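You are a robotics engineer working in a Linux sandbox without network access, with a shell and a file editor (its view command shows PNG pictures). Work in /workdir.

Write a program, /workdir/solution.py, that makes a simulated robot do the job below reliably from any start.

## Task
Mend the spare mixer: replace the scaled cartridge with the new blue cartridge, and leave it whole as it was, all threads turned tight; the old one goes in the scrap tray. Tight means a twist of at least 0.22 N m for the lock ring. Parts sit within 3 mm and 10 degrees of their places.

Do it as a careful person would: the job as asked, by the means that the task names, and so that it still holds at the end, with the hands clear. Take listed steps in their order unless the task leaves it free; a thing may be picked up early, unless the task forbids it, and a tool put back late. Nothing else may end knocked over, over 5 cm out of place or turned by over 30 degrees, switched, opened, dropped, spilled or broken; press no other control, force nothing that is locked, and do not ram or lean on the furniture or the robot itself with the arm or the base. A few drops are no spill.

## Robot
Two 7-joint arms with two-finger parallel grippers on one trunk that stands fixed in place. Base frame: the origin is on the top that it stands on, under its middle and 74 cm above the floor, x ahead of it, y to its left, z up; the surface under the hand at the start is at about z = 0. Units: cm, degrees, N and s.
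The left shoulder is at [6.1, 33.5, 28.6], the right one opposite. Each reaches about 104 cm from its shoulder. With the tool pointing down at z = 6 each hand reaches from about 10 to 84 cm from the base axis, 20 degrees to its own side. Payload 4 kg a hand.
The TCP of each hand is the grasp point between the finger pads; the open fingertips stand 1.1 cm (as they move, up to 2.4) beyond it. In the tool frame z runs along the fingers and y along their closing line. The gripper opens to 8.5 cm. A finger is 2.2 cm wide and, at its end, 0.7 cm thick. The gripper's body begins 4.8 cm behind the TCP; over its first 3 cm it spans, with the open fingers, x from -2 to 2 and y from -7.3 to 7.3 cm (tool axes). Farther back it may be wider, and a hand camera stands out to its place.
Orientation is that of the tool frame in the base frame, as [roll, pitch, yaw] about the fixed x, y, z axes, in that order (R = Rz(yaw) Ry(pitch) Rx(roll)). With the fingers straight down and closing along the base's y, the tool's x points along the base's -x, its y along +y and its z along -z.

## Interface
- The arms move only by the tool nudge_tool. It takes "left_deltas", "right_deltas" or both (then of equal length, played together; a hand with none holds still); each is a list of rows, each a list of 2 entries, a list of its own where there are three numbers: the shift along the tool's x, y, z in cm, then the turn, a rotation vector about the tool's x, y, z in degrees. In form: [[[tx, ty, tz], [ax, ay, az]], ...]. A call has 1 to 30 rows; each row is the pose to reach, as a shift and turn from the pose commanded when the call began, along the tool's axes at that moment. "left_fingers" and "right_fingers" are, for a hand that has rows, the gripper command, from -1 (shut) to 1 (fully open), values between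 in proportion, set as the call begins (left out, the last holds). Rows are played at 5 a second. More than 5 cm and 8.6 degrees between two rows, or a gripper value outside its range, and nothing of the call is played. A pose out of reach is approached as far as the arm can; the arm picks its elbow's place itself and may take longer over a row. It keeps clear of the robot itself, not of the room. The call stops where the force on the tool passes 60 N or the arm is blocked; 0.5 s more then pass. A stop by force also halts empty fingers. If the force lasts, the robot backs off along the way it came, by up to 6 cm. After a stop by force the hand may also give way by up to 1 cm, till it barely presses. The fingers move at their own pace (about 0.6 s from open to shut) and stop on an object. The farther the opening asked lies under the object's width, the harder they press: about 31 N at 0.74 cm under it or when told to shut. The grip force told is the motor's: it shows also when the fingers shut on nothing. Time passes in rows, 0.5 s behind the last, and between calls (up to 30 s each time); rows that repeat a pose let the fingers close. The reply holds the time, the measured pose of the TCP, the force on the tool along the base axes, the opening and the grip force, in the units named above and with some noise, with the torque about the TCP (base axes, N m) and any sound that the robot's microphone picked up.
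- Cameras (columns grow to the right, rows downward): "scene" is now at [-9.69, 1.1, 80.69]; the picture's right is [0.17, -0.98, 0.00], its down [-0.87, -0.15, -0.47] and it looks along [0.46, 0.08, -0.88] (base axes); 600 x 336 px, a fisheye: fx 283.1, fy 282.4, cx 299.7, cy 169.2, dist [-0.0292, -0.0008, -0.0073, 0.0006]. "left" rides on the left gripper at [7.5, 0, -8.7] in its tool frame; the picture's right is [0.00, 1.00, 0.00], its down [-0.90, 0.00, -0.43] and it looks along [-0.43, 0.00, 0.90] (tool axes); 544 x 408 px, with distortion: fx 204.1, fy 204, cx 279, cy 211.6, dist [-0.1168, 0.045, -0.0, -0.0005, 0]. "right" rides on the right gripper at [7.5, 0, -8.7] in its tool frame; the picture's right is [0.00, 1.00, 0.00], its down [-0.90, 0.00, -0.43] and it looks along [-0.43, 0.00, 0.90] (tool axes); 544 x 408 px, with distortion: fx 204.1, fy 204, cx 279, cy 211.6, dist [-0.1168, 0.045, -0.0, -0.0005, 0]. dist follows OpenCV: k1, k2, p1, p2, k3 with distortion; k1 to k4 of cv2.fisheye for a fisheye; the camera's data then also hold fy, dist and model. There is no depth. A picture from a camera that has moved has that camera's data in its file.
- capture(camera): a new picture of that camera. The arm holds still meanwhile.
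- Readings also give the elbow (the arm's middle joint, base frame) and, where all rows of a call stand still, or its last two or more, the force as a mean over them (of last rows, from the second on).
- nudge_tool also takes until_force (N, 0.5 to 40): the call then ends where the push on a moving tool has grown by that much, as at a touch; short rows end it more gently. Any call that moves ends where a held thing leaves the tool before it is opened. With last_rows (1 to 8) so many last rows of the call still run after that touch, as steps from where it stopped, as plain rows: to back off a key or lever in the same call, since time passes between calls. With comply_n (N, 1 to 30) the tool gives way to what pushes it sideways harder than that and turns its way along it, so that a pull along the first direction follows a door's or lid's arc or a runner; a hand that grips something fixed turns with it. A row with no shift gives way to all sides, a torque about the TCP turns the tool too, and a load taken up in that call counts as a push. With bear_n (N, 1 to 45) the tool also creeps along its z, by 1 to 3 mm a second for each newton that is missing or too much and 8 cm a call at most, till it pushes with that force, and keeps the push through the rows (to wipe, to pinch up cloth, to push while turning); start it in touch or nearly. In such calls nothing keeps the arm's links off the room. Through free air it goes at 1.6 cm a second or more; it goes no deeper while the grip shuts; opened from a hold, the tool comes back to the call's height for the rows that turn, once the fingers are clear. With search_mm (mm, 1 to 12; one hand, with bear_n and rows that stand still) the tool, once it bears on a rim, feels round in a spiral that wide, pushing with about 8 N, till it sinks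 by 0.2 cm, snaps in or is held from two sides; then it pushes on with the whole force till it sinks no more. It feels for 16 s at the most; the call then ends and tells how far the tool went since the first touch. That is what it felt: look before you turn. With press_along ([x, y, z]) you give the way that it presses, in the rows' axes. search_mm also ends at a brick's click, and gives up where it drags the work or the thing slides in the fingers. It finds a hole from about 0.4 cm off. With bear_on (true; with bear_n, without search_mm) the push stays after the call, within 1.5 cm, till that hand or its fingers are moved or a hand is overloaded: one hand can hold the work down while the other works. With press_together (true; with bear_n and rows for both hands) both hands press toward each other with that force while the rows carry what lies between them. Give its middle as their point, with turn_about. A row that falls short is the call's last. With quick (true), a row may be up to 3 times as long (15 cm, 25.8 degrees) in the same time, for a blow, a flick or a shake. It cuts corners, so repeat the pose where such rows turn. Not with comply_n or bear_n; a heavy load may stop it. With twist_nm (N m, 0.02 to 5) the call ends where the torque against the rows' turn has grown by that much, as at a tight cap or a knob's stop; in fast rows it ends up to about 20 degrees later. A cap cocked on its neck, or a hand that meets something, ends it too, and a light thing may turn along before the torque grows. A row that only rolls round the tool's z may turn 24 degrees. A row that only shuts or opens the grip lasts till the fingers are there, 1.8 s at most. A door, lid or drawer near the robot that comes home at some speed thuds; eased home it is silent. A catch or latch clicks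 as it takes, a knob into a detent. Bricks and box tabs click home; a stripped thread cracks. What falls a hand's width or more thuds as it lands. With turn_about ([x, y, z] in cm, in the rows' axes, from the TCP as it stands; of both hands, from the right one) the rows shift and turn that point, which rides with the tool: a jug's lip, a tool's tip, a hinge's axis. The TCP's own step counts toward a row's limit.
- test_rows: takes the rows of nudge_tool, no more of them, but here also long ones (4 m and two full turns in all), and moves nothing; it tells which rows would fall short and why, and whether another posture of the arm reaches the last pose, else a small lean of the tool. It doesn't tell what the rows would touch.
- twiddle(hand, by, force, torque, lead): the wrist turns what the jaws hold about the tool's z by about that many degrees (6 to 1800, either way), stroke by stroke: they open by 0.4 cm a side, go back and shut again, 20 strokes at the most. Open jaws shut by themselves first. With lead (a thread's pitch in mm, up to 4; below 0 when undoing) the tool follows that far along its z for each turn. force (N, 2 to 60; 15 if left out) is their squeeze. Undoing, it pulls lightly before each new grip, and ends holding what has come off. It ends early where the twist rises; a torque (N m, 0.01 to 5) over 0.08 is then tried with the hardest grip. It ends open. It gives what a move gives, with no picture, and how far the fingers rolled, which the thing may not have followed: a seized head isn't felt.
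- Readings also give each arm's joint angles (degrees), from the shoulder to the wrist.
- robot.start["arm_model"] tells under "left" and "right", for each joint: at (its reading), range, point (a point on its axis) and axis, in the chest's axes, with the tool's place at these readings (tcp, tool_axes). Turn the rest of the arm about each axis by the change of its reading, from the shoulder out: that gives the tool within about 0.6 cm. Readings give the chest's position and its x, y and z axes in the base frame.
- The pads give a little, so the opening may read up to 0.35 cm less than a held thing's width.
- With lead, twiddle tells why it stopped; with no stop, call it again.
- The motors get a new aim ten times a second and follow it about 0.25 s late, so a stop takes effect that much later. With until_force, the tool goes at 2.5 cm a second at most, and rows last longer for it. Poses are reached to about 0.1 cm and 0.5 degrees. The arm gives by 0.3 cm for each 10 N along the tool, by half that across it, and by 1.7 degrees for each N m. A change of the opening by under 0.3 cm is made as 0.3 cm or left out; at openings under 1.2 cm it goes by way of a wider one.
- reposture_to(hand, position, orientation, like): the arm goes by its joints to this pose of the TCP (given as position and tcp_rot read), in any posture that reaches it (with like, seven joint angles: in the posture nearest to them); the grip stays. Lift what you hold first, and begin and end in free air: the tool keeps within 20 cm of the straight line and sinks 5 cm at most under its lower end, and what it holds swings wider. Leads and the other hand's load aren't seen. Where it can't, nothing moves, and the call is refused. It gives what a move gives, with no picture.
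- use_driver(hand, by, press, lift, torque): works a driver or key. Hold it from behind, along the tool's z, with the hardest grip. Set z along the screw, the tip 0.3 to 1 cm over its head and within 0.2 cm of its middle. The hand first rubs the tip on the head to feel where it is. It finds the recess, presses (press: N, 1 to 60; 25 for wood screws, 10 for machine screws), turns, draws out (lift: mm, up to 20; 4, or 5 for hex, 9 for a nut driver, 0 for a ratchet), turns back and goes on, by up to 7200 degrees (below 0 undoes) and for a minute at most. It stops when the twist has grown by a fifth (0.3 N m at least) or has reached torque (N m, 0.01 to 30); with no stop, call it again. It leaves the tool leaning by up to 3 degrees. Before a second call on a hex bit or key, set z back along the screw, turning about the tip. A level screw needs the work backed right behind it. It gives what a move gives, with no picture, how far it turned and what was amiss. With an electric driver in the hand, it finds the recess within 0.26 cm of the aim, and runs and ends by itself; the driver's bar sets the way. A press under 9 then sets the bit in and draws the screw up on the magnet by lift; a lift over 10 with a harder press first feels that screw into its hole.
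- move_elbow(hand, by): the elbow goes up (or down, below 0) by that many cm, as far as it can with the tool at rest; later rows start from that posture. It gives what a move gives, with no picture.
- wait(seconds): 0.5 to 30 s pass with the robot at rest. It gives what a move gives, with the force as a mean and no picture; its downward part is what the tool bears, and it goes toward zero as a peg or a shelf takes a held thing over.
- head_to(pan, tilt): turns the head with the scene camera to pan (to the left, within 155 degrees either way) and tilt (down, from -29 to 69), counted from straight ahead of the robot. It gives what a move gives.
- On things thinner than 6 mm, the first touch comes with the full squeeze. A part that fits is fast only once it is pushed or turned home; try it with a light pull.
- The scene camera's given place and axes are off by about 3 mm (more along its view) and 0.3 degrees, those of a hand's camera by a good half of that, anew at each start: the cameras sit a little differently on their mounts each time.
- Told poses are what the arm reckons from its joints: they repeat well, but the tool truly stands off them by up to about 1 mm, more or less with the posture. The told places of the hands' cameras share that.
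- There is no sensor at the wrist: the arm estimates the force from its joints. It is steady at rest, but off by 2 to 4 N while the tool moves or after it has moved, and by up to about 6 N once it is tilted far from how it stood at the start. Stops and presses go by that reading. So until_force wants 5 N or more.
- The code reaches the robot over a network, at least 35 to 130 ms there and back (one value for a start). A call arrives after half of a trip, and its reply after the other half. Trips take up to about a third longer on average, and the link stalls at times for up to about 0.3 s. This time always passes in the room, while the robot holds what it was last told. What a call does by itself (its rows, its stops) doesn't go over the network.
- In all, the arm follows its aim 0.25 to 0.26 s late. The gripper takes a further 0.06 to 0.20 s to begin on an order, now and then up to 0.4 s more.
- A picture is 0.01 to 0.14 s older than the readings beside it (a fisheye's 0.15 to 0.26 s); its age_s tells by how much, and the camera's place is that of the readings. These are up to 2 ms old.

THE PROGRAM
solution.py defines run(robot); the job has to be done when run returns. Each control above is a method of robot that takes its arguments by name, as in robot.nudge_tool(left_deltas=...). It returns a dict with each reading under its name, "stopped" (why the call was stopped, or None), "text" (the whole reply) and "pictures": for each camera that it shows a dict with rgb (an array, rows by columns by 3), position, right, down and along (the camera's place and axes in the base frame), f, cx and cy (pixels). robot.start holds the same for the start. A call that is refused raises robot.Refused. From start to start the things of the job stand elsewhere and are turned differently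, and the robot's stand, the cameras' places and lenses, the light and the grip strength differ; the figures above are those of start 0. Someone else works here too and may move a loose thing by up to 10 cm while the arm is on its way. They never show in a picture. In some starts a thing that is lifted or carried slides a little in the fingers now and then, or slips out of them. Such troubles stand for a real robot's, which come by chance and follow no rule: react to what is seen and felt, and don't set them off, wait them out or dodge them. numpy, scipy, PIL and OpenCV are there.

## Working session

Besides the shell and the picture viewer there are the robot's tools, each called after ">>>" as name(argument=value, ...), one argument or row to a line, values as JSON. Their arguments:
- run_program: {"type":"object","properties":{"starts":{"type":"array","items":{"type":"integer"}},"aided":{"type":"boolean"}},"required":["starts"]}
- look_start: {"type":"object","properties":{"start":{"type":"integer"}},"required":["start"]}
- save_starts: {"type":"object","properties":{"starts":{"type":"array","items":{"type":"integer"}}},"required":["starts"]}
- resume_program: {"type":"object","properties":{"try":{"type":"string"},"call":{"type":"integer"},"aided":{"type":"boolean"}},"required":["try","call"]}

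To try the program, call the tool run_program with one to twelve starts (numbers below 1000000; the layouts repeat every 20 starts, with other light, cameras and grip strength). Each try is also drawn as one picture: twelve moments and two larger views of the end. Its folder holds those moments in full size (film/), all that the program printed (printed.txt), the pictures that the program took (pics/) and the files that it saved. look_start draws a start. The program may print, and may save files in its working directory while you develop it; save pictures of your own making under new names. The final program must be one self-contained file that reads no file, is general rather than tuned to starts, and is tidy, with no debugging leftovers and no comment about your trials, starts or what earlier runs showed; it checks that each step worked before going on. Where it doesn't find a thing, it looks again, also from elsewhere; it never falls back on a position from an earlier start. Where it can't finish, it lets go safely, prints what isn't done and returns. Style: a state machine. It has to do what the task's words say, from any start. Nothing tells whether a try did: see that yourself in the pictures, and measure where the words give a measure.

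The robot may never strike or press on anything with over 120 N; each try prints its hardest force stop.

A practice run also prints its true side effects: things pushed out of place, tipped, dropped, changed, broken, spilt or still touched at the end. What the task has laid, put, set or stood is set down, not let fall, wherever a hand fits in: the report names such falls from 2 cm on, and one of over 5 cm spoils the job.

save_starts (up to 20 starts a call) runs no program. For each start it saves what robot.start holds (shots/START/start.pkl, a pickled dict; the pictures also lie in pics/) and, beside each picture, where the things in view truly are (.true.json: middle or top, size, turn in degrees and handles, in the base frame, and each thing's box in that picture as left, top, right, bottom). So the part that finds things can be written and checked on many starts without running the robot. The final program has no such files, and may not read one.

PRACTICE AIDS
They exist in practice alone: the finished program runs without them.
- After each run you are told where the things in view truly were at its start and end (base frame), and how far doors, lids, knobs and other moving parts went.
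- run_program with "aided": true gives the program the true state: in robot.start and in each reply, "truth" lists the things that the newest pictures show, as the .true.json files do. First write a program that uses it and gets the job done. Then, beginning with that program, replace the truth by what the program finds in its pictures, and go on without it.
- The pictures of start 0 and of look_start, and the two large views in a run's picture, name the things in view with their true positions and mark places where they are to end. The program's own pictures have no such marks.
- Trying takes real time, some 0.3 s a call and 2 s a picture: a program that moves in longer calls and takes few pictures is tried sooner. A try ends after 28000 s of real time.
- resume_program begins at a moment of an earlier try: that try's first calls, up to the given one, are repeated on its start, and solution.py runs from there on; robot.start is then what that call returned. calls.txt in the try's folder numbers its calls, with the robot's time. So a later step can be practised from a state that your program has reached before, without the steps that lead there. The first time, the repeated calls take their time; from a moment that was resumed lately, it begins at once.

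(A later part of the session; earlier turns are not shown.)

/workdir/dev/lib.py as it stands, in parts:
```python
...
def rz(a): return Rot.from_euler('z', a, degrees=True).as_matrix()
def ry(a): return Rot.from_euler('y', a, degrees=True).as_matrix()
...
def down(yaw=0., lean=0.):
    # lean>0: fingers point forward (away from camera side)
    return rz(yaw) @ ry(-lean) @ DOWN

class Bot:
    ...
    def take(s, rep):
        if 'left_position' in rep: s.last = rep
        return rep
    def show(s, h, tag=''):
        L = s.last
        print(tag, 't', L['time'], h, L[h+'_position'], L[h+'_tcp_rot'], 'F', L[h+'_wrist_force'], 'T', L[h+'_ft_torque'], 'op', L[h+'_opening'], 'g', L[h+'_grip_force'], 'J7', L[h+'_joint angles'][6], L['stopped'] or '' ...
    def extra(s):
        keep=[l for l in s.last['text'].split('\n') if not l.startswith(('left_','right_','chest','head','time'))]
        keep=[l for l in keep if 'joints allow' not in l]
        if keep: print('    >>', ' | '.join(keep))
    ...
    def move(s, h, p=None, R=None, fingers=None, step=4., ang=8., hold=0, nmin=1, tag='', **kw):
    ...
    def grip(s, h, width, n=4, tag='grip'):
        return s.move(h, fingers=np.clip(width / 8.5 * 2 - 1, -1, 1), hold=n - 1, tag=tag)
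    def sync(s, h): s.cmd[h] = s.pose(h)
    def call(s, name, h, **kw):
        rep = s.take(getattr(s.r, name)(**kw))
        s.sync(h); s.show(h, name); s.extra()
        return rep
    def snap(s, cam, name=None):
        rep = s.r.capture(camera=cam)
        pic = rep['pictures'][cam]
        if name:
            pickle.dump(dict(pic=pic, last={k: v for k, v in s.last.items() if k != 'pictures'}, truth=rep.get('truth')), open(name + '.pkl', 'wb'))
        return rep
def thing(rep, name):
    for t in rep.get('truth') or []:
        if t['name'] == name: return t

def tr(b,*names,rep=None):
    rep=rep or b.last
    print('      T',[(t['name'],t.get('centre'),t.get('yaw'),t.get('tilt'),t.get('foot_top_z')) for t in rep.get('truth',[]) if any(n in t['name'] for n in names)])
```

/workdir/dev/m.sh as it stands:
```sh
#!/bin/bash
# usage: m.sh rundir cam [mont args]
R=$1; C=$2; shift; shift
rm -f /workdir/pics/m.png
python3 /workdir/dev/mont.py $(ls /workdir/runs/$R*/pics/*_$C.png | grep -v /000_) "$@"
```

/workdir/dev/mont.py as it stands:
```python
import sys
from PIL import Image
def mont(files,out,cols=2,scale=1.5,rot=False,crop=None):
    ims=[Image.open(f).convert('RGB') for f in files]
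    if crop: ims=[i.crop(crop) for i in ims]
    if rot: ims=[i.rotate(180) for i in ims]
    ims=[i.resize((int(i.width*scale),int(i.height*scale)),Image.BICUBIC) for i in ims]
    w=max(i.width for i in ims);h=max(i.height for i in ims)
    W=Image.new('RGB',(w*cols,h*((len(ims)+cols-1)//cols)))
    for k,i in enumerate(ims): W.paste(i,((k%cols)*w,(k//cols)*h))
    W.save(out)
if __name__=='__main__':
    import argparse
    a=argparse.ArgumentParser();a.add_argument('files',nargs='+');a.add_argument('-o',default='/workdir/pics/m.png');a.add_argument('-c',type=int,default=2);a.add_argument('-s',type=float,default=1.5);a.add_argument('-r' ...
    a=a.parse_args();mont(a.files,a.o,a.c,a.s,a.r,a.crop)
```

View /workdir/pics/m.png

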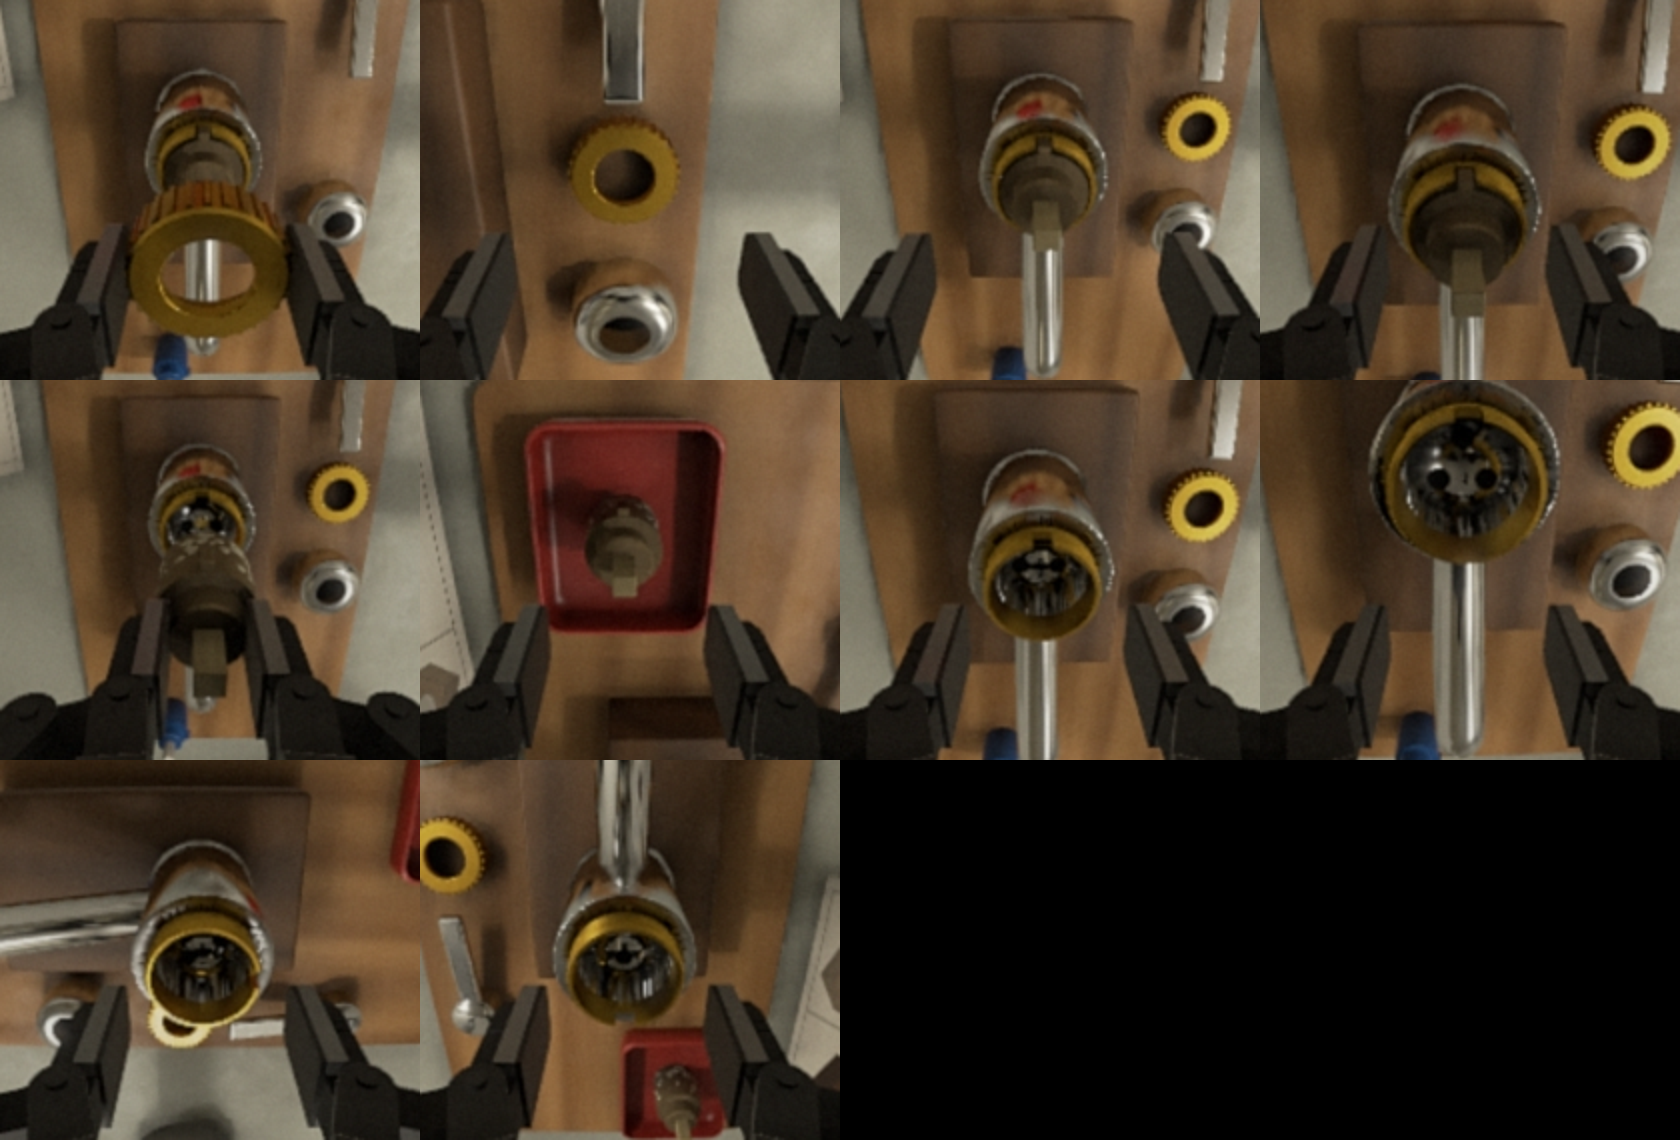

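```bash
cd /workdir; cat > dev/e7.py <<'EOF'
def run(robot):
    b = Bot(robot)
    h='left'
    c=np.array([30.08,-1.5])
    b.move('right',[34,-43,33],down())
    b.move(h,[*c,25],down(270))
    b.move(h,[33.2,24.14,25],down(248))
    b.move(h,[33.2,24.14,11],down(248),fingers=0); b.snap(h,'a')
    b.move(h,[33.2,24.14,8.4],hold=1); b.snap(h,'b')
    b.grip(h,0); tr(b,'blue'); b.snap(h,'c')
    b.move(h,[33.2,24.14,24.5]); 
    b.move(h,[*c,24.5],down(90+90*0+90*1-180+0 if 0 else 0+0) if 0 else down(124))
    b.move(h,[*c,24.5],down(0),hold=2);tr(b,'blue','spare'); b.snap(h,'d')
    b.move(h,[*c,23.0],hold=2);tr(b,'blue','spare'); b.snap(h,'e')
    b.move(h,[*c,18.5],step=0.3,until_force=8);tr(b,'blue','spare'); b.snap(h,'f')
    b.move(h,hold=6,bear_n=15);tr(b,'blue','spare'); b.snap(h,'g')
    b.grip(h,4); tr(b,'blue','spare')
    b.move(h,[*c,22]);b.move(h,[*c,22],down(90));b.move(h,[*c,19]);b.snap(h,'h')
    b.move(h,[*c,24])
EOF
cat dev/lib.py dev/e7.py > solution.py; tail -3 runs/007_start0/calls.txt
```

```text
125 367.0 s capture
126 370.0 s nudge_tool
127 370.0 s capture
```

>>> resume_program(
  try="007_start0",
  call=126,
  aided=true,
)

```text
start 0: the program ran to its end; ended at 404 s after 25 calls; force stops 0; side effects: none; picture: runs/008_start0/film.png
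truly, at the start (base frame, cm): blue cartridge middle [33.1, 24.2, 4.4], turned 158.0 degrees; dome cover middle [30.1, -1.5, 15.3], turned -90.0 degrees; mixer handle middle [30.1, 1.9, 18.5], turned -90.0 degrees; mixer scrap top [34.6, -19.5, 1.4], turned -90.0 degrees; mixer leaflet middle [54.4, -22.8, 13.3], turned -90.0 degrees; scrap tray middle [34.6, -19.5, 2.3], turned -90.0 degrees; spare mixer middle [30.1, 3.4, 8.1], turned -90.0 degrees; mixer parts board middle [28.6, 1.0, 0.5], turned -90.0 degrees
truly, at the end (base frame, cm): blue cartridge middle [30.2, -1.7, 15.2], turned -90.0 degrees; lock ring middle [19.0, -0.1, 1.9], turned 151.0 degrees; dome cover middle [19.0, 8.0, 2.5], turned -90.0 degrees; mixer handle middle [19.1, -8.7, 2.5], turned -90.0 degrees; scaled cartridge middle [34.7, -19.7, 4.8], turned -90.0 degrees; mixer scrap top [34.6, -19.5, 1.4], turned -90.0 degrees; spare mixer middle [30.1, 3.3, 8.1], turned -90.0 degrees; mixer parts board middle [28.6, 1.0, 0.5], turned -90.0 degrees; scrap tray middle [34.6, -19.5, 2.3], turned -90.0 degrees; mixer leaflet middle [54.4, -22.8, 13.3], turned -90.0 degrees
0.88 g 30.3 J7 -83.5 
    >> stops so far: 1
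move t 384.2 left [30.06, -1.58, 24.47] [179.9, 0.2, -56.1] F [1.0, 0.8, 0.6] T [-0.19, 0.26, -0.13] op 0.88 g 31.0 J7 16.8 
    >> stops so far: 1
move t 388.4 left [30.07, -1.51, 24.44] [179.9, 0.0, -179.7] F [-0.2, -0.4, 0.2] T [0.09, 0.01, 0.0] op 0.88 g 30.4 J7 129.5 
    >> stops so far: 1
      T [('blue cartridge', [30.1, -1.7, 20.5], -90.0, 0, [17.1, 23.9]), ('spare mixer', [30.1, 3.3, 8.1], -90.0, 0, [1.0, 15.2])]
move t 389.7 left [30.09, -1.5, 22.99] [179.9, 0.0, -179.7] F [0.3, 0.7, 1.7] T [-0.25, 0.03, 0.05] op 0.88 g 30.4 J7 130.4 
    >> stops so far: 1
      T [('blue cartridge', [30.2, -1.7, 19.0], -90.0, 0, [15.6, 22.5]), ('spare mixer', [30.1, 3.3, 8.1], -90.0, 0, [1.0, 15.2])]
move t 393.5 left [30.09, -1.5, 19.16] [179.9, -0.1, -179.7] F [-0.5, -1.3, 2.1] T [0.23, -0.02, 0.11] op 0.88 g 30.8 J7 130.9 stopped in row 15 (left hand): the force on the tool changed by as much as was asked; the commanded pose now lies on the row's line, as far along as the tool got
    >> stops so far: 1 | stopped in row 15 (left hand): the force on the tool changed by as much as was asked; the commanded pose now lies on the row's line, as far along as the tool got
      T [('blue cartridge', [30.2, -1.7, 15.2], -90.0, 0, [11.8, 18.6]), ('spare mixer', [30.1, 3.3, 8.1], -90.0, 0, [1.0, 15.2])]
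move t 395.5 left [30.1, -1.52, 19.14] [-180.0, 0.0, -179.7] F [-2.4, 1.3, 14.0] T [0.3, 0.02, 0.13] op 0.88 g 31.2 J7 130.9 
    >> stops so far: 1
      T [('blue cartridge', [30.2, -1.7, 15.2], -90.0, 0, [11.8, 18.6]), ('spare mixer', [30.1, 3.3, 8.1], -90.0, 0, [1.0, 15.2])]
grip t 397.8 left [30.09, -1.53, 19.15] [179.9, 0.0, -179.7] F [0.9, 0.6, 2.3] T [-0.04, 0.24, 0.04] op 4.0 g 0.1 J7 130.8 
    >> stops so far: 1
      T [('blue cartridge', [30.2, -1.7, 15.2], -90.0, 0, [11.8, 18.6]), ('spare mixer', [30.1, 3.3, 8.1], -90.0, 0, [1.0, 15.2])]
move t 398.7 left [30.05, -1.45, 21.32] [179.9, 0.0, -179.7] F [1.3, -0.6, 0.2] T [0.08, 0.26, -0.04] op 4.0 g 0.0 J7 130.2 
    >> stops so far: 1
move t 401.7 left [30.04, -1.47, 21.33] [179.6, 0.1, -90.2] F [1.8, 0.2, 1.9] T [-0.14, 0.34, 0.06] op 4.0 g 0.0 J7 49.3 
    >> stops so far: 1
move t 402.4 left [30.09, -1.52, 18.31] [179.6, 0.2, -90.3] F [1.1, 0.6, -0.4] T [-0.06, 0.3, 0.08] op 4.0 g 0.1 J7 50.7 
    >> stops so far: 1
move t 403.5 left [30.05, -1.45, 23.44] [179.7, 0.0, -90.3] F [1.4, 1.5, 0.5] T [-0.24, 0.3, -0.09] op 4.0 g 0.0 J7 48.7 
    >> stops so far: 1
```

```bash
cd /workdir; sed -i "s/keep=\[l for l in keep if 'joints allow' not in l\]/keep=[l for l in keep if 'joints allow' not in l and 'stops so far' not in l and not l.startswith('stopped in')]/; s/L\['stopped'\] or '')/(L['stopped'] or '')[:70])/" dev/lib.py; cat > dev/e8.py <<'EOF'
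def run(robot):
    b = Bot(robot)
    h='left'
    c=np.array([30.08,-1.52])
    b.move(h,[19,-0.1,24],down(270),fingers=0.7)
    b.move(h,[19,-0.1,3.4],hold=1)
    b.grip(h,0); tr(b,'ring')
    b.move(h,[19,-0.1,23]); b.move(h,[*c,23]); b.move(h,[*c,19],hold=1); tr(b,'ring')
    b.move(h,[*c,16],step=0.25,until_force=6);tr(b,'ring','spare'); 
    for k in range(6):
        r=b.call('twiddle',h,hand=h,by=400,force=30,lead=1.5,torque=0.3); tr(b,'ring','spare')
        if abs(r.get('fingers rolled',0))<380: break
    print(r['text'][-400:])
    b.snap(h)
EOF
cat dev/lib.py dev/e8.py > solution.py; tail -1 runs/008_start0/calls.txt;  dev/m.sh 008 left -c 4 -s 1.8 --crop 180,140,390,330
```

```text
151 403.5 s nudge_tool
```

View /workdir/pics/m.png

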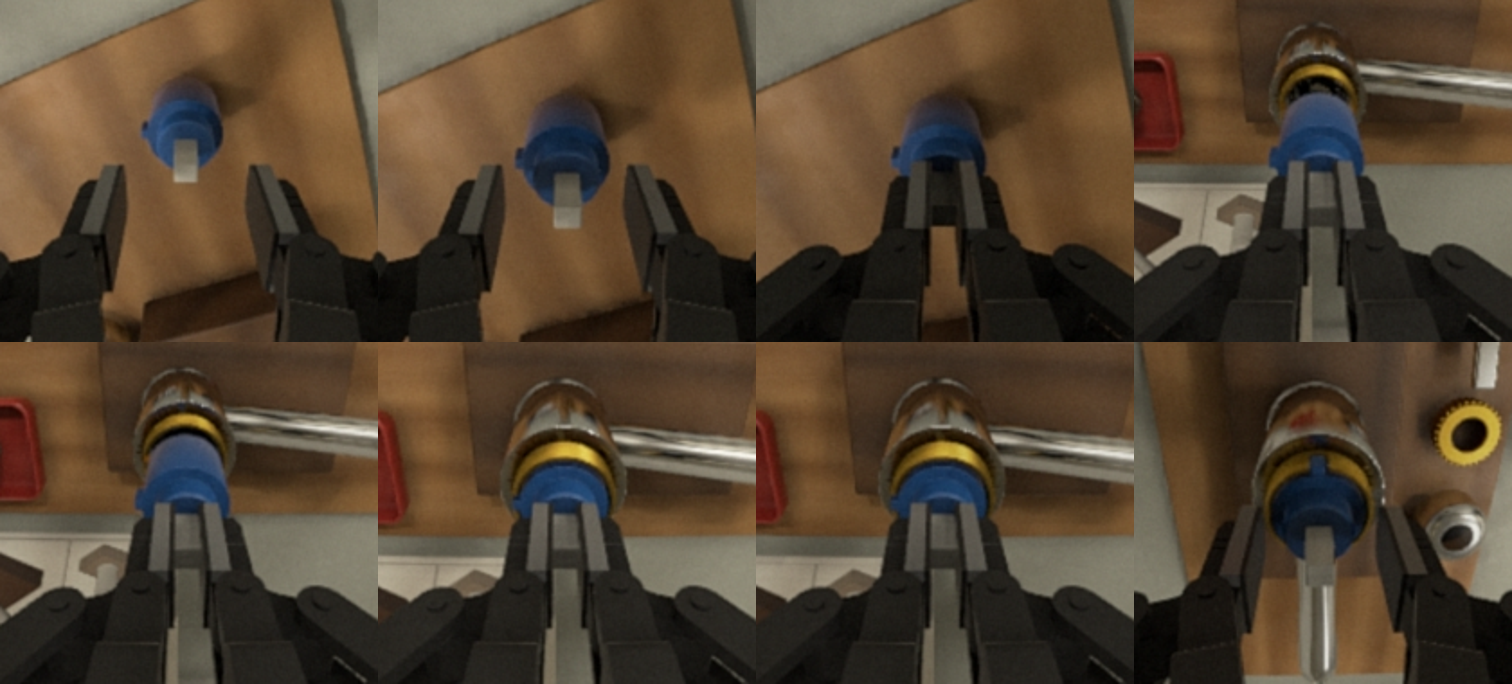

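>>> resume_program(
  try="008_start0",
  call=151,
  aided=true,
)

```text
start 0: the program ran to its end; ended at 537 s after 11 calls; force stops 0; side effects: none; picture: runs/009_start0/film.png
truly, at the start (base frame, cm): blue cartridge middle [33.1, 24.2, 4.4], turned 158.0 degrees; dome cover middle [30.1, -1.5, 15.3], turned -90.0 degrees; mixer handle middle [30.1, 1.9, 18.5], turned -90.0 degrees; mixer scrap top [34.6, -19.5, 1.4], turned -90.0 degrees; mixer leaflet middle [54.4, -22.8, 13.3], turned -90.0 degrees; scrap tray middle [34.6, -19.5, 2.3], turned -90.0 degrees; spare mixer middle [30.1, 3.4, 8.1], turned -90.0 degrees; mixer parts board middle [28.6, 1.0, 0.5], turned -90.0 degrees
truly, at the end (base frame, cm): blue cartridge middle [30.1, -1.7, 15.2], turned -89.0 degrees; lock ring middle [30.1, -1.5, 14.9], turned 133.0 degrees; dome cover middle [19.0, 8.0, 2.5], turned -90.0 degrees; mixer handle middle [19.1, -8.7, 2.5], turned -90.0 degrees; scaled cartridge middle [34.7, -19.7, 4.8], turned -90.0 degrees; mixer scrap top [34.6, -19.5, 1.4], turned -90.0 degrees; spare mixer middle [30.1, 3.3, 8.1], turned -90.0 degrees; mixer parts board middle [28.6, 1.0, 0.5], turned -90.0 degrees; scrap tray middle [34.6, -19.5, 2.3], turned -90.0 degrees; mixer leaflet middle [54.4, -22.8, 13.3], turned -90.0 degrees
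 7.28 g 0.1 J7 174.8 
move t 411.1 left [19.02, -0.12, 3.26] [179.8, -0.1, 89.9] F [1.6, 1.1, 0.8] T [-0.26, 0.29, 0.04] op 7.28 g 0.0 J7 143.4 
grip t 412.9 left [19.03, -0.12, 3.26] [179.8, -0.1, 89.8] F [1.6, 1.8, 0.7] T [-0.36, 0.28, 0.02] op 4.88 g 30.7 J7 143.4 
      T [('lock ring', [19.0, -0.1, 1.9], 151.0, 0, [1.0, 2.7])]
move t 414.5 left [19.0, -0.13, 22.95] [179.8, -0.1, 89.8] F [1.3, 1.0, 0.4] T [-0.23, 0.28, -0.16] op 4.88 g 30.1 J7 162.3 
move t 415.8 left [30.14, -1.54, 22.9] [179.7, -0.1, 89.9] F [0.9, -0.6, -0.1] T [-0.02, 0.16, -0.04] op 4.88 g 30.6 J7 169.1 
move t 416.8 left [30.12, -1.51, 18.85] [179.8, -0.1, 89.9] F [-0.1, -0.5, 0.3] T [0.03, 0.03, 0.1] op 4.88 g 31.2 J7 166.7 
      T [('lock ring', [30.1, -1.4, 17.4], 151.0, 0, [16.6, 18.3])]
move t 419.5 left [30.11, -1.6, 16.82] [179.8, -0.1, 89.8] F [1.0, -1.0, 2.4] T [0.01, 0.21, 0.05] op 4.84 g 30.8 J7 165.4 stopped in row 11 (left hand): the force on the tool changed by as muc
      T [('lock ring', [30.1, -1.5, 15.4], 150.0, 0, [14.5, 16.2]), ('spare mixer', [30.1, 3.3, 8.1], -90.0, 0, [1.0, 15.2])]
twiddle t 463.1 left [30.11, -1.51, 16.76] [179.5, 0.5, -130.3] F [0.0, -0.4, 0.2] T [0.02, 0.17, 0.01] op 7.28 g 0.1 J7 52.5 
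    >> fingers rolled: 400.0 | strokes: 4
      T [('lock ring', [30.1, -1.5, 15.2], 110.0, 0, [14.4, 16.1]), ('spare mixer', [30.1, 3.3, 8.1], -90.0, 0, [1.0, 15.2])]
twiddle t 497.4 left [30.16, -1.54, 16.65] [178.8, 0.7, -170.1] F [0.2, 0.4, -0.1] T [-0.12, 0.08, -0.1] op 7.24 g 0.1 J7 86.3 
    >> fingers rolled: 400.0 | strokes: 4
      T [('lock ring', [30.1, -1.5, 15.1], 68.0, 0, [14.2, 15.9]), ('spare mixer', [30.1, 3.3, 8.1], -90.0, 0, [1.0, 15.2])]
twiddle t 536.9 left [30.1, -1.62, 16.58] [-180.0, 1.3, -101.7] F [0.6, -1.1, 1.9] T [0.15, 0.12, -0.05] op 7.16 g 0.1 J7 29.6 the twist at the wrist rose to the torque asked for
    >> fingers rolled: 280.0 | strokes: 5 | stopped: the twist at the wrist rose to the torque asked for
      T [('lock ring', [30.1, -1.5, 14.9], 133.0, 0, [14.1, 15.8]), ('spare mixer', [30.1, 3.3, 8.1], -90.0, 0, [1.0, 15.2])]
 [0.39, 0.5, 0.06]
right_opening: 8.52
right_grip_force: 0.1
right_joint angles: [-94.5, 23.5, -100.7, 102.0, 23.1, 83.3, 169.9]
right_elbow: [3.4, -49.1, 67.4]
chest position: [-0.01, -0.02, 28.59]
chest axes: [[1.0, 0.0, 0.0], [0.0, 1.0, 0.0], [0.0, 0.0, 1.0]]
head pan, tilt: [9.9, 62.2]
stops so far: 1
fingers rolled: 280.0
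strokes: 5
stopped: the twist at the wrist rose to the torque asked for
```

```bash
cd /workdir; cat > dev/e9.py <<'EOF'
def run(robot):
    b = Bot(robot)
    h='left'
    c=np.array([30.1,-1.55])
    b.move(h,[*c,16.4],down(140),hold=1)
    b.grip(h,0); tr(b,'ring')
    def tq(n=3):
        T=[]
        for k in range(n):
            r=robot.wait(seconds=1); T.append(r['left_ft_torque'][2])
        return T,r
    print(tq()[0])
    for k in range(22):
        r=b.take(robot.nudge_tool(left_deltas=[[[0,0,0],[0,0,3]]]*3))
        t=thing(r,'lock ring'); m=thing(r,'spare mixer')
        print(k*3+3,r['left_tcp_rot'][2],r['left_ft_torque'],tq(2)[0],t['yaw'],t['centre'],m['yaw'],m['centre'],r.get('heard'),r['stopped'])
EOF
cat dev/lib.py dev/e9.py > solution.py; tail -2 runs/009_start0/calls.txt
```

```text
161 536.9 s twiddle
162 537.0 s capture
```

>>> resume_program(
  try="009_start0",
  call=161,
  aided=true,
)

```text
start 0: the program ran to its end; ended at 641 s after 71 calls; force stops 0; side effects: mixer ring is still touched; picture: runs/010_start0/film.png
truly, at the start (base frame, cm): blue cartridge middle [33.1, 24.2, 4.4], turned 158.0 degrees; dome cover middle [30.1, -1.5, 15.3], turned -90.0 degrees; mixer handle middle [30.1, 1.9, 18.5], turned -90.0 degrees; mixer scrap top [34.6, -19.5, 1.4], turned -90.0 degrees; mixer leaflet middle [54.4, -22.8, 13.3], turned -90.0 degrees; scrap tray middle [34.6, -19.5, 2.3], turned -90.0 degrees; spare mixer middle [30.1, 3.4, 8.1], turned -90.0 degrees; mixer parts board middle [28.6, 1.0, 0.5], turned -90.0 degrees
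truly, at the end (base frame, cm): blue cartridge middle [30.1, -1.7, 15.2], turned -90.0 degrees; lock ring middle [30.1, -1.5, 14.9], turned 128.0 degrees; dome cover middle [19.0, 8.0, 2.5], turned -90.0 degrees; mixer handle middle [19.1, -8.7, 2.5], turned -90.0 degrees; scaled cartridge middle [34.7, -19.7, 4.8], turned -90.0 degrees; mixer scrap top [34.6, -19.5, 1.4], turned -90.0 degrees; spare mixer middle [30.1, 3.3, 8.1], turned -90.0 degrees; mixer parts board middle [28.6, 1.0, 0.5], turned -90.0 degrees; scrap tray middle [34.6, -19.5, 2.3], turned -90.0 degrees; mixer leaflet middle [54.4, -22.8, 13.3], turned -90.0 degrees
180.0, 0.1, -40.2] F [0.1, 0.2, 2.2] T [-0.09, 0.13, -0.02] op 7.16 g 0.0 J7 -22.2 
grip t 541.1 left [30.13, -1.53, 16.45] [-179.9, 0.1, -40.1] F [1.4, -0.6, 1.5] T [-0.06, 0.33, -0.15] op 4.84 g 30.6 J7 -22.3 
      T [('lock ring', [30.1, -1.5, 14.9], 133.0, 0, [14.1, 15.8])]
[-0.13, 0.32, -0.13]
3 -42.2 [-0.03, 0.0, 0.54] [0.38, 0.16] 133.0 [30.1, -1.5, 14.9] -90.0 [30.1, 3.3, 8.1] None None
6 -45.3 [-0.08, 0.11, 0.15] [0.02, 0.36] 132.0 [30.1, -1.5, 14.9] -90.0 [30.1, 3.3, 8.1] None None
9 -48.4 [-0.11, 0.0, 0.36] [0.24, 0.05] 132.0 [30.1, -1.5, 14.9] -90.0 [30.1, 3.3, 8.1] None None
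12 -51.9 [-0.36, 0.55, 0.28] [0.27, 0.18] 132.0 [30.1, -1.5, 14.9] -90.0 [30.1, 3.3, 8.1] None None
15 -54.9 [-0.25, 0.1, 0.32] [-0.09, -0.23] 132.0 [30.1, -1.5, 14.9] -90.0 [30.1, 3.3, 8.1] None None
18 -58.0 [0.01, 0.32, 0.14] [0.4, -0.35] 132.0 [30.1, -1.5, 14.9] -90.0 [30.1, 3.3, 8.1] None None
21 -60.0 [-0.41, 0.14, 0.55] [0.42, 0.47] 132.0 [30.1, -1.5, 14.9] -90.0 [30.1, 3.3, 8.1] None None
24 -63.0 [-0.51, 0.49, 0.43] [0.45, 0.31] 130.0 [30.1, -1.5, 14.9] -90.0 [30.1, 3.3, 8.1] None None
27 -66.2 [-0.22, 0.2, 0.47] [0.4, 0.41] 130.0 [30.1, -1.5, 14.9] -90.0 [30.1, 3.3, 8.1] None None
30 -69.4 [-0.31, 0.07, 0.21] [-0.03, 0.32] 130.0 [30.1, -1.5, 14.9] -90.0 [30.1, 3.3, 8.1] None None
33 -72.5 [-0.22, 0.21, 0.42] [-0.05, 0.13] 130.0 [30.1, -1.5, 14.9] -90.0 [30.1, 3.3, 8.1] None None
36 -75.6 [0.12, -0.05, 0.29] [0.16, 0.42] 129.0 [30.1, -1.5, 14.9] -90.0 [30.1, 3.3, 8.1] None None
39 -78.8 [-0.07, 0.22, 0.16] [-0.03, 0.06] 129.0 [30.1, -1.5, 14.9] -90.0 [30.1, 3.3, 8.1] None None
42 -81.9 [-0.09, 0.07, 0.08] [0.07, -0.34] 129.0 [30.1, -1.5, 14.9] -90.0 [30.1, 3.3, 8.1] None None
45 -84.1 [-0.31, 0.23, 0.57] [0.22, 0.27] 129.0 [30.1, -1.5, 14.9] -90.0 [30.1, 3.3, 8.1] None None
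48 -87.3 [-0.12, -0.03, 0.49] [0.47, 0.37] 129.0 [30.1, -1.5, 14.9] -90.0 [30.1, 3.3, 8.1] None None
51 -90.2 [0.02, 0.15, 0.57] [0.39, 0.37] 129.0 [30.1, -1.5, 14.9] -90.0 [30.1, 3.3, 8.1] None None
54 -93.4 [-0.19, 0.27, 0.34] [0.35, 0.27] 128.0 [30.1, -1.5, 14.9] -90.0 [30.1, 3.3, 8.1] None None
57 -96.5 [-0.18, 0.3, 0.39] [0.27, 0.2] 128.0 [30.1, -1.5, 14.9] -90.0 [30.1, 3.3, 8.1] None None
60 -99.6 [-0.07, 0.31, 0.13] [0.02, 0.07] 128.0 [30.1, -1.5, 14.9] -90.0 [30.1, 3.3, 8.1] None None
63 -102.6 [-0.14, 0.03, 0.07] [0.08, 0.12] 128.0 [30.1, -1.5, 14.9] -90.0 [30.1, 3.3, 8.1] None None
66 -106.1 [-0.04, 0.19, 0.11] [-0.09, -0.11] 128.0 [30.1, -1.5, 14.9] -90.0 [30.1, 3.3, 8.1] None None
```

```bash
cd /workdir; cat > dev/e10.py <<'EOF'
def run(robot):
    b = Bot(robot)
    h='left'
    c=np.array([30.08,-1.52])
    b.grip(h,7.5)
    b.move(h,[*c,24]); b.move(h,R=down(90))
    b.move(h,[19,8,24]); b.move(h,[19,8,3.5],fingers=0.8,hold=1)
    b.grip(h,0); tr(b,'dome')
    b.move(h,[19,8,23]); b.move(h,[*c,23]); b.move(h,[*c,19],hold=1); tr(b,'dome')
    b.move(h,[*c,15.8],step=0.25,until_force=6);tr(b,'dome','spare')
    for f in (6,10,15,20):
        b.move(h,hold=6,bear_n=f);tr(b,'dome')
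    b.grip(h,7.5);tr(b,'dome')
    b.move(h,b.cmd[h][0]+[0,0,4]); b.sync(h)
    b.move(h,[*c,24]); 
    b.move(h,[19.1,-12.05,24]); b.move(h,[19.1,-12.05,3.62],fingers=0.4,hold=1)
    b.grip(h,0); tr(b,'handle')
    b.move(h,[19.1,-12.05,24]); b.move(h,[*c,24]); b.move(h,[*c,22],hold=1); tr(b,'handle')
    b.move(h,[*c,19.],step=0.25,until_force=6);tr(b,'handle','spare')
    for f in (6,10,15,20):
        b.move(h,hold=6,bear_n=f);tr(b,'handle')
    b.grip(h,5.5);tr(b,'handle')
    b.move(h,b.cmd[h][0]+[0,0,6]); b.snap(h)
EOF
cat dev/lib.py dev/e10.py > solution.py; tail -1 runs/010_start0/calls.txt
```

```text
232 640.9 s wait
```

>>> resume_program(
  try="009_start0",
  call=161,
  aided=true,
)

```text
start 0: the program ran to its end; ended at 588 s after 31 calls; force stops 0; side effects: none; picture: runs/011_start0/film.png
truly, at the start (base frame, cm): blue cartridge middle [33.1, 24.2, 4.4], turned 158.0 degrees; dome cover middle [30.1, -1.5, 15.3], turned -90.0 degrees; mixer handle middle [30.1, 1.9, 18.5], turned -90.0 degrees; mixer scrap top [34.6, -19.5, 1.4], turned -90.0 degrees; mixer leaflet middle [54.4, -22.8, 13.3], turned -90.0 degrees; scrap tray middle [34.6, -19.5, 2.3], turned -90.0 degrees; spare mixer middle [30.1, 3.4, 8.1], turned -90.0 degrees; mixer parts board middle [28.6, 1.0, 0.5], turned -90.0 degrees
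truly, at the end (base frame, cm): dome cover middle [30.1, -1.6, 15.4], turned -90.0 degrees; mixer handle middle [30.1, 1.8, 18.5], turned -90.0 degrees; scaled cartridge middle [34.7, -19.7, 4.8], turned -90.0 degrees; mixer scrap top [34.6, -19.5, 1.4], turned -90.0 degrees; spare mixer middle [30.1, 3.3, 8.1], turned -90.0 degrees; mixer parts board middle [28.6, 1.0, 0.5], turned -90.0 degrees; scrap tray middle [34.6, -19.5, 2.3], turned -90.0 degrees; mixer leaflet middle [54.4, -22.8, 13.3], turned -90.0 degrees
 1.4] T [0.27, 0.01, -0.08] op 7.52 g 0.1 J7 20.4 
move t 564.5 left [30.15, -1.52, 23.95] [-179.9, -0.2, -90.1] F [0.6, 1.3, -1.8] T [-0.28, 0.23, 0.02] op 7.52 g 0.1 J7 22.6 
move t 565.9 left [19.19, -12.13, 23.92] [-179.8, 0.1, -90.1] F [0.0, -0.2, 0.5] T [-0.01, 0.15, -0.01] op 7.52 g 0.0 J7 2.1 
move t 567.8 left [19.08, -12.02, 3.5] [-179.9, 0.0, -90.2] F [2.8, 0.9, 0.5] T [-0.19, 0.51, -0.03] op 6.0 g 0.1 J7 -6.8 
grip t 570.0 left [19.08, -11.98, 3.52] [-179.9, 0.0, -90.2] F [1.2, 0.8, 1.9] T [-0.13, 0.25, 0.01] op 3.4 g 30.8 J7 -6.8 
      T [('mixer handle', [19.1, -8.7, 2.5], -90.0, 0, [1.0, 4.0])]
move t 571.8 left [19.19, -12.04, 23.97] [-179.9, 0.0, -90.2] F [0.9, 1.0, -0.5] T [-0.32, 0.26, -0.16] op 3.4 g 30.2 J7 2.6 
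move t 573.2 left [30.16, -1.52, 23.89] [180.0, -0.1, -90.2] F [1.7, 0.1, -1.0] T [-0.17, 0.21, 0.04] op 3.4 g 31.1 J7 23.1 
move t 574.1 left [30.08, -1.49, 21.95] [-179.9, 0.0, -90.2] F [0.8, -1.7, 1.1] T [0.13, 0.13, 0.11] op 3.4 g 30.7 J7 22.1 
      T [('mixer handle', [30.1, 1.8, 20.9], -90.0, 0, [19.4, 22.4])]
move t 576.9 left [30.14, -1.49, 19.66] [-179.9, 0.0, -90.2] F [0.4, -0.5, 2.1] T [-0.06, 0.31, 0.03] op 3.4 g 30.3 J7 21.1 stopped in row 11 (left hand): the force on the tool changed by as muc
      T [('mixer handle', [30.1, 1.8, 18.6], -90.0, 0, [17.1, 20.1]), ('spare mixer', [30.1, 3.3, 8.1], -90.0, 0, [1.0, 15.2])]
move t 578.9 left [30.14, -1.5, 19.65] [-179.9, 0.0, -90.2] F [0.0, 0.0, 4.4] T [-0.04, 0.29, 0.04] op 3.4 g 30.6 J7 21.0 
      T [('mixer handle', [30.1, 1.8, 18.6], -90.0, 0, [17.1, 20.1])]
move t 580.9 left [30.14, -1.51, 19.65] [-179.8, 0.0, -90.2] F [-0.3, 1.1, 8.5] T [-0.04, 0.34, 0.04] op 3.4 g 30.8 J7 21.0 
      T [('mixer handle', [30.2, 1.8, 18.6], -90.0, 0, [17.1, 20.1])]
move t 582.8 left [30.14, -1.52, 19.64] [-179.8, 0.0, -90.2] F [-1.4, 2.4, 14.4] T [0.01, 0.35, 0.02] op 3.4 g 30.7 J7 20.9 
      T [('mixer handle', [30.2, 1.8, 18.6], -90.0, 0, [17.1, 20.1])]
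move t 584.8 left [30.12, -1.47, 19.5] [-179.8, -0.1, -90.2] F [0.6, 5.6, 18.6] T [-0.28, 0.6, 0.09] op 3.4 g 31.2 J7 20.9 
    >> heard: snap
      T [('mixer handle', [30.1, 1.8, 18.5], -90.0, 0, [17.0, 20.0])]
grip t 587.0 left [30.12, -1.47, 19.49] [-179.8, 0.0, -90.2] F [3.1, 1.3, 2.4] T [-0.3, 0.53, 0.09] op 5.52 g 0.1 J7 20.9 
      T [('mixer handle', [30.1, 1.8, 18.5], -90.0, 0, [17.0, 20.0])]
move t 588.1 left [30.08, -1.55, 24.82] [-179.7, -0.1, -90.2] F [1.6, -0.8, 0.7] T [0.0, 0.28, -0.04] op 5.52 g 0.0 J7 23.2
```

```bash
cd /workdir; cut -c1-170 runs/011_start0/printed.txt | sed -n '8,26p;33,54p'
```

```text
move t 547.2 left [18.95, 8.05, 23.05] [179.8, 0.1, -90.1] F [-0.2, 0.4, -1.2] T [-0.11, 0.06, -0.08] op 5.52 g 30.8 J7 25.0 
move t 548.8 left [30.13, -1.51, 22.98] [179.9, 0.1, -90.1] F [1.6, 2.1, 1.3] T [-0.29, 0.31, -0.04] op 5.52 g 30.2 J7 22.1 
move t 549.7 left [30.06, -1.49, 19.0] [179.9, 0.1, -90.1] F [0.3, 1.3, 1.2] T [-0.22, 0.19, 0.07] op 5.52 g 30.5 J7 20.2 
      T [('dome cover', [30.1, -1.5, 17.9], -90.0, 0, [16.4, 19.4])]
move t 552.9 left [30.14, -1.52, 16.47] [179.8, 0.1, -90.1] F [0.3, -1.1, 4.2] T [0.18, 0.19, 0.08] op 5.52 g 31.1 J7 19.0 stopped in row 13 (left hand): the force on the
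      T [('dome cover', [30.1, -1.6, 15.4], -90.0, 0, [13.9, 16.9]), ('spare mixer', [30.1, 3.3, 8.1], -90.0, 0, [1.0, 15.2])]
move t 554.9 left [30.14, -1.52, 16.46] [179.7, 0.1, -90.1] F [0.3, -0.8, 6.1] T [0.17, 0.22, 0.09] op 5.52 g 30.9 J7 19.0 
      T [('dome cover', [30.1, -1.6, 15.4], -90.0, 0, [13.9, 16.9])]
move t 556.8 left [30.14, -1.53, 16.45] [179.7, 0.1, -90.1] F [-0.4, 0.1, 10.5] T [0.23, 0.25, 0.09] op 5.52 g 31.3 J7 19.0 
      T [('dome cover', [30.1, -1.6, 15.4], -90.0, 0, [13.9, 16.8])]
move t 558.8 left [30.15, -1.54, 16.43] [179.8, 0.1, -90.1] F [-1.0, 1.4, 14.3] T [0.2, 0.25, 0.09] op 5.52 g 30.4 J7 18.9 
      T [('dome cover', [30.1, -1.6, 15.4], -90.0, 0, [13.9, 16.8])]
move t 560.7 left [30.16, -1.56, 16.24] [-179.9, -0.1, -90.1] F [-0.8, 2.6, 18.0] T [-0.07, 0.4, 0.1] op 5.52 g 30.8 J7 18.6 
      T [('dome cover', [30.1, -1.6, 15.4], -90.0, 0, [13.9, 16.8])]
grip t 562.7 left [30.16, -1.54, 16.27] [-179.9, -0.1, -90.2] F [1.6, -0.4, -0.4] T [-0.02, 0.33, 0.18] op 7.52 g 0.0 J7 18.7 
      T [('dome cover', [30.1, -1.6, 15.4], -90.0, 0, [13.9, 16.8])]
move t 563.5 left [30.05, -1.53, 19.55] [-179.8, -0.2, -90.2] F [-0.1, -2.7, 1.4] T [0.27, 0.01, -0.08] op 7.52 g 0.1 J7 20.4 
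move t 564.5 left [30.15, -1.52, 23.95] [-179.9, -0.2, -90.1] F [0.6, 1.3, -1.8] T [-0.28, 0.23, 0.02] op 7.52 g 0.1 J7 22.6 
move t 565.9 left [19.19, -12.13, 23.92] [-179.8, 0.1, -90.1] F [0.0, -0.2, 0.5] T [-0.01, 0.15, -0.01] op 7.52 g 0.0 J7 2.1 
      T [('mixer handle', [30.1, 1.8, 20.9], -90.0, 0, [19.4, 22.4])]
move t 576.9 left [30.14, -1.49, 19.66] [-179.9, 0.0, -90.2] F [0.4, -0.5, 2.1] T [-0.06, 0.31, 0.03] op 3.4 g 30.3 J7 21.1 stopped in row 11 (left hand): the force on th
      T [('mixer handle', [30.1, 1.8, 18.6], -90.0, 0, [17.1, 20.1]), ('spare mixer', [30.1, 3.3, 8.1], -90.0, 0, [1.0, 15.2])]
move t 578.9 left [30.14, -1.5, 19.65] [-179.9, 0.0, -90.2] F [0.0, 0.0, 4.4] T [-0.04, 0.29, 0.04] op 3.4 g 30.6 J7 21.0 
      T [('mixer handle', [30.1, 1.8, 18.6], -90.0, 0, [17.1, 20.1])]
move t 580.9 left [30.14, -1.51, 19.65] [-179.8, 0.0, -90.2] F [-0.3, 1.1, 8.5] T [-0.04, 0.34, 0.04] op 3.4 g 30.8 J7 21.0 
      T [('mixer handle', [30.2, 1.8, 18.6], -90.0, 0, [17.1, 20.1])]
move t 582.8 left [30.14, -1.52, 19.64] [-179.8, 0.0, -90.2] F [-1.4, 2.4, 14.4] T [0.01, 0.35, 0.02] op 3.4 g 30.7 J7 20.9 
      T [('mixer handle', [30.2, 1.8, 18.6], -90.0, 0, [17.1, 20.1])]
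move t 584.8 left [30.12, -1.47, 19.5] [-179.8, -0.1, -90.2] F [0.6, 5.6, 18.6] T [-0.28, 0.6, 0.09] op 3.4 g 31.2 J7 20.9 
    >> heard: snap
      T [('mixer handle', [30.1, 1.8, 18.5], -90.0, 0, [17.0, 20.0])]
grip t 587.0 left [30.12, -1.47, 19.49] [-179.8, 0.0, -90.2] F [3.1, 1.3, 2.4] T [-0.3, 0.53, 0.09] op 5.52 g 0.1 J7 20.9 
      T [('mixer handle', [30.1, 1.8, 18.5], -90.0, 0, [17.0, 20.0])]
move t 588.1 left [30.08, -1.55, 24.82] [-179.7, -0.1, -90.2] F [1.6, -0.8, 0.7] T [0.0, 0.28, -0.04] op 5.52 g 0.0 J7 23.2 
```

```bash
cd /workdir; cat > dev/e11.py <<'EOF'
def run(robot):
    b = Bot(robot)
    h='left'
    c=np.array([30.1,-1.55])
    b.move(h,[*c,20.5],hold=1); b.grip(h,3.0); b.snap(h)
    b.move(h,[*c,18.5],step=0.25,until_force=6);tr(b,'dome','spare'); b.snap(h)
    for f in (10,15,20,25,30,35):
        r=b.move(h,hold=6,bear_n=f);tr(b,'dome')
        if r.get('heard'): print(repr(r['heard'])); break
    b.move(h,b.cmd[h][0]+[0,0,4]); b.sync(h); tr(b,'dome'); b.snap(h)
EOF
cat dev/lib.py dev/e11.py > solution.py; grep -n " 563.5 s" runs/011_start0/calls.txt
```

```text
177:177 563.5 s nudge_tool
```

>>> resume_program(
  try="011_start0",
  call=177,
  aided=true,
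)

```text
start 0: the program ran to its end; ended at 576 s after 10 calls; force stops 0; side effects: none; picture: runs/012_start0/film.png
truly, at the start (base frame, cm): blue cartridge middle [33.1, 24.2, 4.4], turned 158.0 degrees; dome cover middle [30.1, -1.5, 15.3], turned -90.0 degrees; mixer handle middle [30.1, 1.9, 18.5], turned -90.0 degrees; mixer scrap top [34.6, -19.5, 1.4], turned -90.0 degrees; mixer leaflet middle [54.4, -22.8, 13.3], turned -90.0 degrees; scrap tray middle [34.6, -19.5, 2.3], turned -90.0 degrees; spare mixer middle [30.1, 3.4, 8.1], turned -90.0 degrees; mixer parts board middle [28.6, 1.0, 0.5], turned -90.0 degrees
truly, at the end (base frame, cm): blue cartridge middle [30.1, -1.7, 15.2], turned -89.0 degrees; lock ring middle [30.1, -1.6, 14.9], turned 133.0 degrees; dome cover middle [30.1, -1.6, 15.3], turned -89.0 degrees; mixer handle middle [19.1, -8.7, 2.5], turned -90.0 degrees; scaled cartridge middle [34.7, -19.7, 4.8], turned -90.0 degrees; mixer scrap top [34.6, -19.5, 1.4], turned -90.0 degrees; spare mixer middle [30.1, 3.3, 8.1], turned -90.0 degrees; mixer parts board middle [28.6, 1.0, 0.5], turned -90.0 degrees; scrap tray middle [34.6, -19.5, 2.3], turned -90.0 degrees; mixer leaflet middle [54.4, -22.8, 13.3], turned -90.0 degrees
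move t 564.5 left [30.09, -1.53, 20.39] [-179.9, -0.1, -90.1] F [-0.6, 1.6, -0.6] T [-0.24, 0.01, 0.05] op 7.52 g 0.1 J7 20.9 
grip t 566.7 left [30.16, -1.53, 20.42] [-179.9, -0.1, -90.2] F [0.1, 1.1, 1.1] T [-0.24, 0.1, 0.02] op 3.04 g 0.0 J7 21.0 
move t 568.9 left [30.17, -1.54, 19.15] [-179.9, -0.1, -90.2] F [0.2, 0.8, 2.5] T [-0.15, 0.2, 0.13] op 3.04 g 0.5 J7 20.4 stopped in row 7 (left hand): the force on the tool changed by as much
      T [('dome cover', [30.1, -1.6, 15.4], -90.0, 0, [13.9, 16.8]), ('spare mixer', [30.1, 3.3, 8.1], -90.0, 0, [1.0, 15.2])]
move t 570.9 left [30.17, -1.57, 19.13] [-179.8, -0.1, -90.1] F [0.8, 2.9, 8.8] T [-0.16, 0.16, 0.15] op 3.08 g 0.8 J7 20.2 
      T [('dome cover', [30.1, -1.6, 15.4], -90.0, 0, [13.9, 16.8])]
move t 572.9 left [30.19, -1.57, 19.11] [-179.8, -0.3, -90.2] F [-1.2, 3.2, 16.5] T [-0.17, 0.27, 0.16] op 3.12 g 1.3 J7 20.4 
      T [('dome cover', [30.1, -1.6, 15.4], -90.0, 0, [13.9, 16.8])]
move t 575.4 left [30.22, -1.57, 19.02] [-180.0, -0.2, -89.9] F [-0.1, 4.9, 18.6] T [-0.04, 0.5, -0.02] op 3.08 g 2.6 J7 20.2 
    >> heard: snap
      T [('dome cover', [30.1, -1.6, 15.3], -89.0, 0, [13.8, 16.7])]
'snap'
move t 576.2 left [30.1, -1.53, 22.2] [-179.8, -0.2, -89.8] F [0.5, -0.6, 0.4] T [0.06, 0.17, -0.26] op 3.0 g 0.0 J7 21.4 
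      T [('dome cover', [30.1, -1.6, 15.3], -89.0, 0, [13.8, 16.7])]
```

```bash
cd /workdir; cat > dev/tol.py <<'EOF'
def tol(robot,name,zlo,cases):
    b = Bot(robot); h='left'
    b.show=lambda *a:None
    p0,R0=b.cmd[h]
    for dx,dy,dyaw,dp in cases:
        R=rz(dyaw)@ry(dp)@R0
        b.move(h,p0+[dx,dy,0],R,hold=2)
        t0=thing(b.last,name)
        r=b.move(h,[p0[0]+dx,p0[1]+dy,zlo],step=0.25,until_force=8)
        t=thing(r,name);m=thing(r,'spare mixer')
        print((dx,dy,dyaw,dp),'hover',t0['centre'],t0['yaw'],'-> z',r['left_position'][2],'F',r['left_wrist_force'],t['centre'],t['yaw'],t['tilt'],m['centre'],m['yaw'])
        b.move(h,[p0[0]+dx,p0[1]+dy,p0[2]],step=1,hold=1); b.sync(h)
CASES=[(0,0,0,0),(0.1,0,0,0),(-0.1,0,0,0),(0,0.1,0,0),(0,-0.1,0,0),(0.2,0,0,0),(-0.2,0,0,0),(0,0.2,0,0),(0,-0.2,0,0),(0.3,0,0,0),(0,0.3,0,0),(0,0,3,0),(0,0,-6,0),(0,0,10,0),(0,0,0,3)]
EOF
(cat dev/lib.py dev/tol.py; echo "def run(robot): tol(robot,'blue cartridge',18.6,CASES)") > solution.py; grep " 389.7 s" runs/008_start0/calls.txt;  grep " 416.8 s" runs/009_start0/calls.txt; grep " 549.7 s\| 574.1 s" runs/011_start0/calls.txt
```

```text
140 389.7 s nudge_tool
141 389.7 s capture
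157 416.8 s nudge_tool
170 549.7 s nudge_tool
184 574.1 s nudge_tool
```

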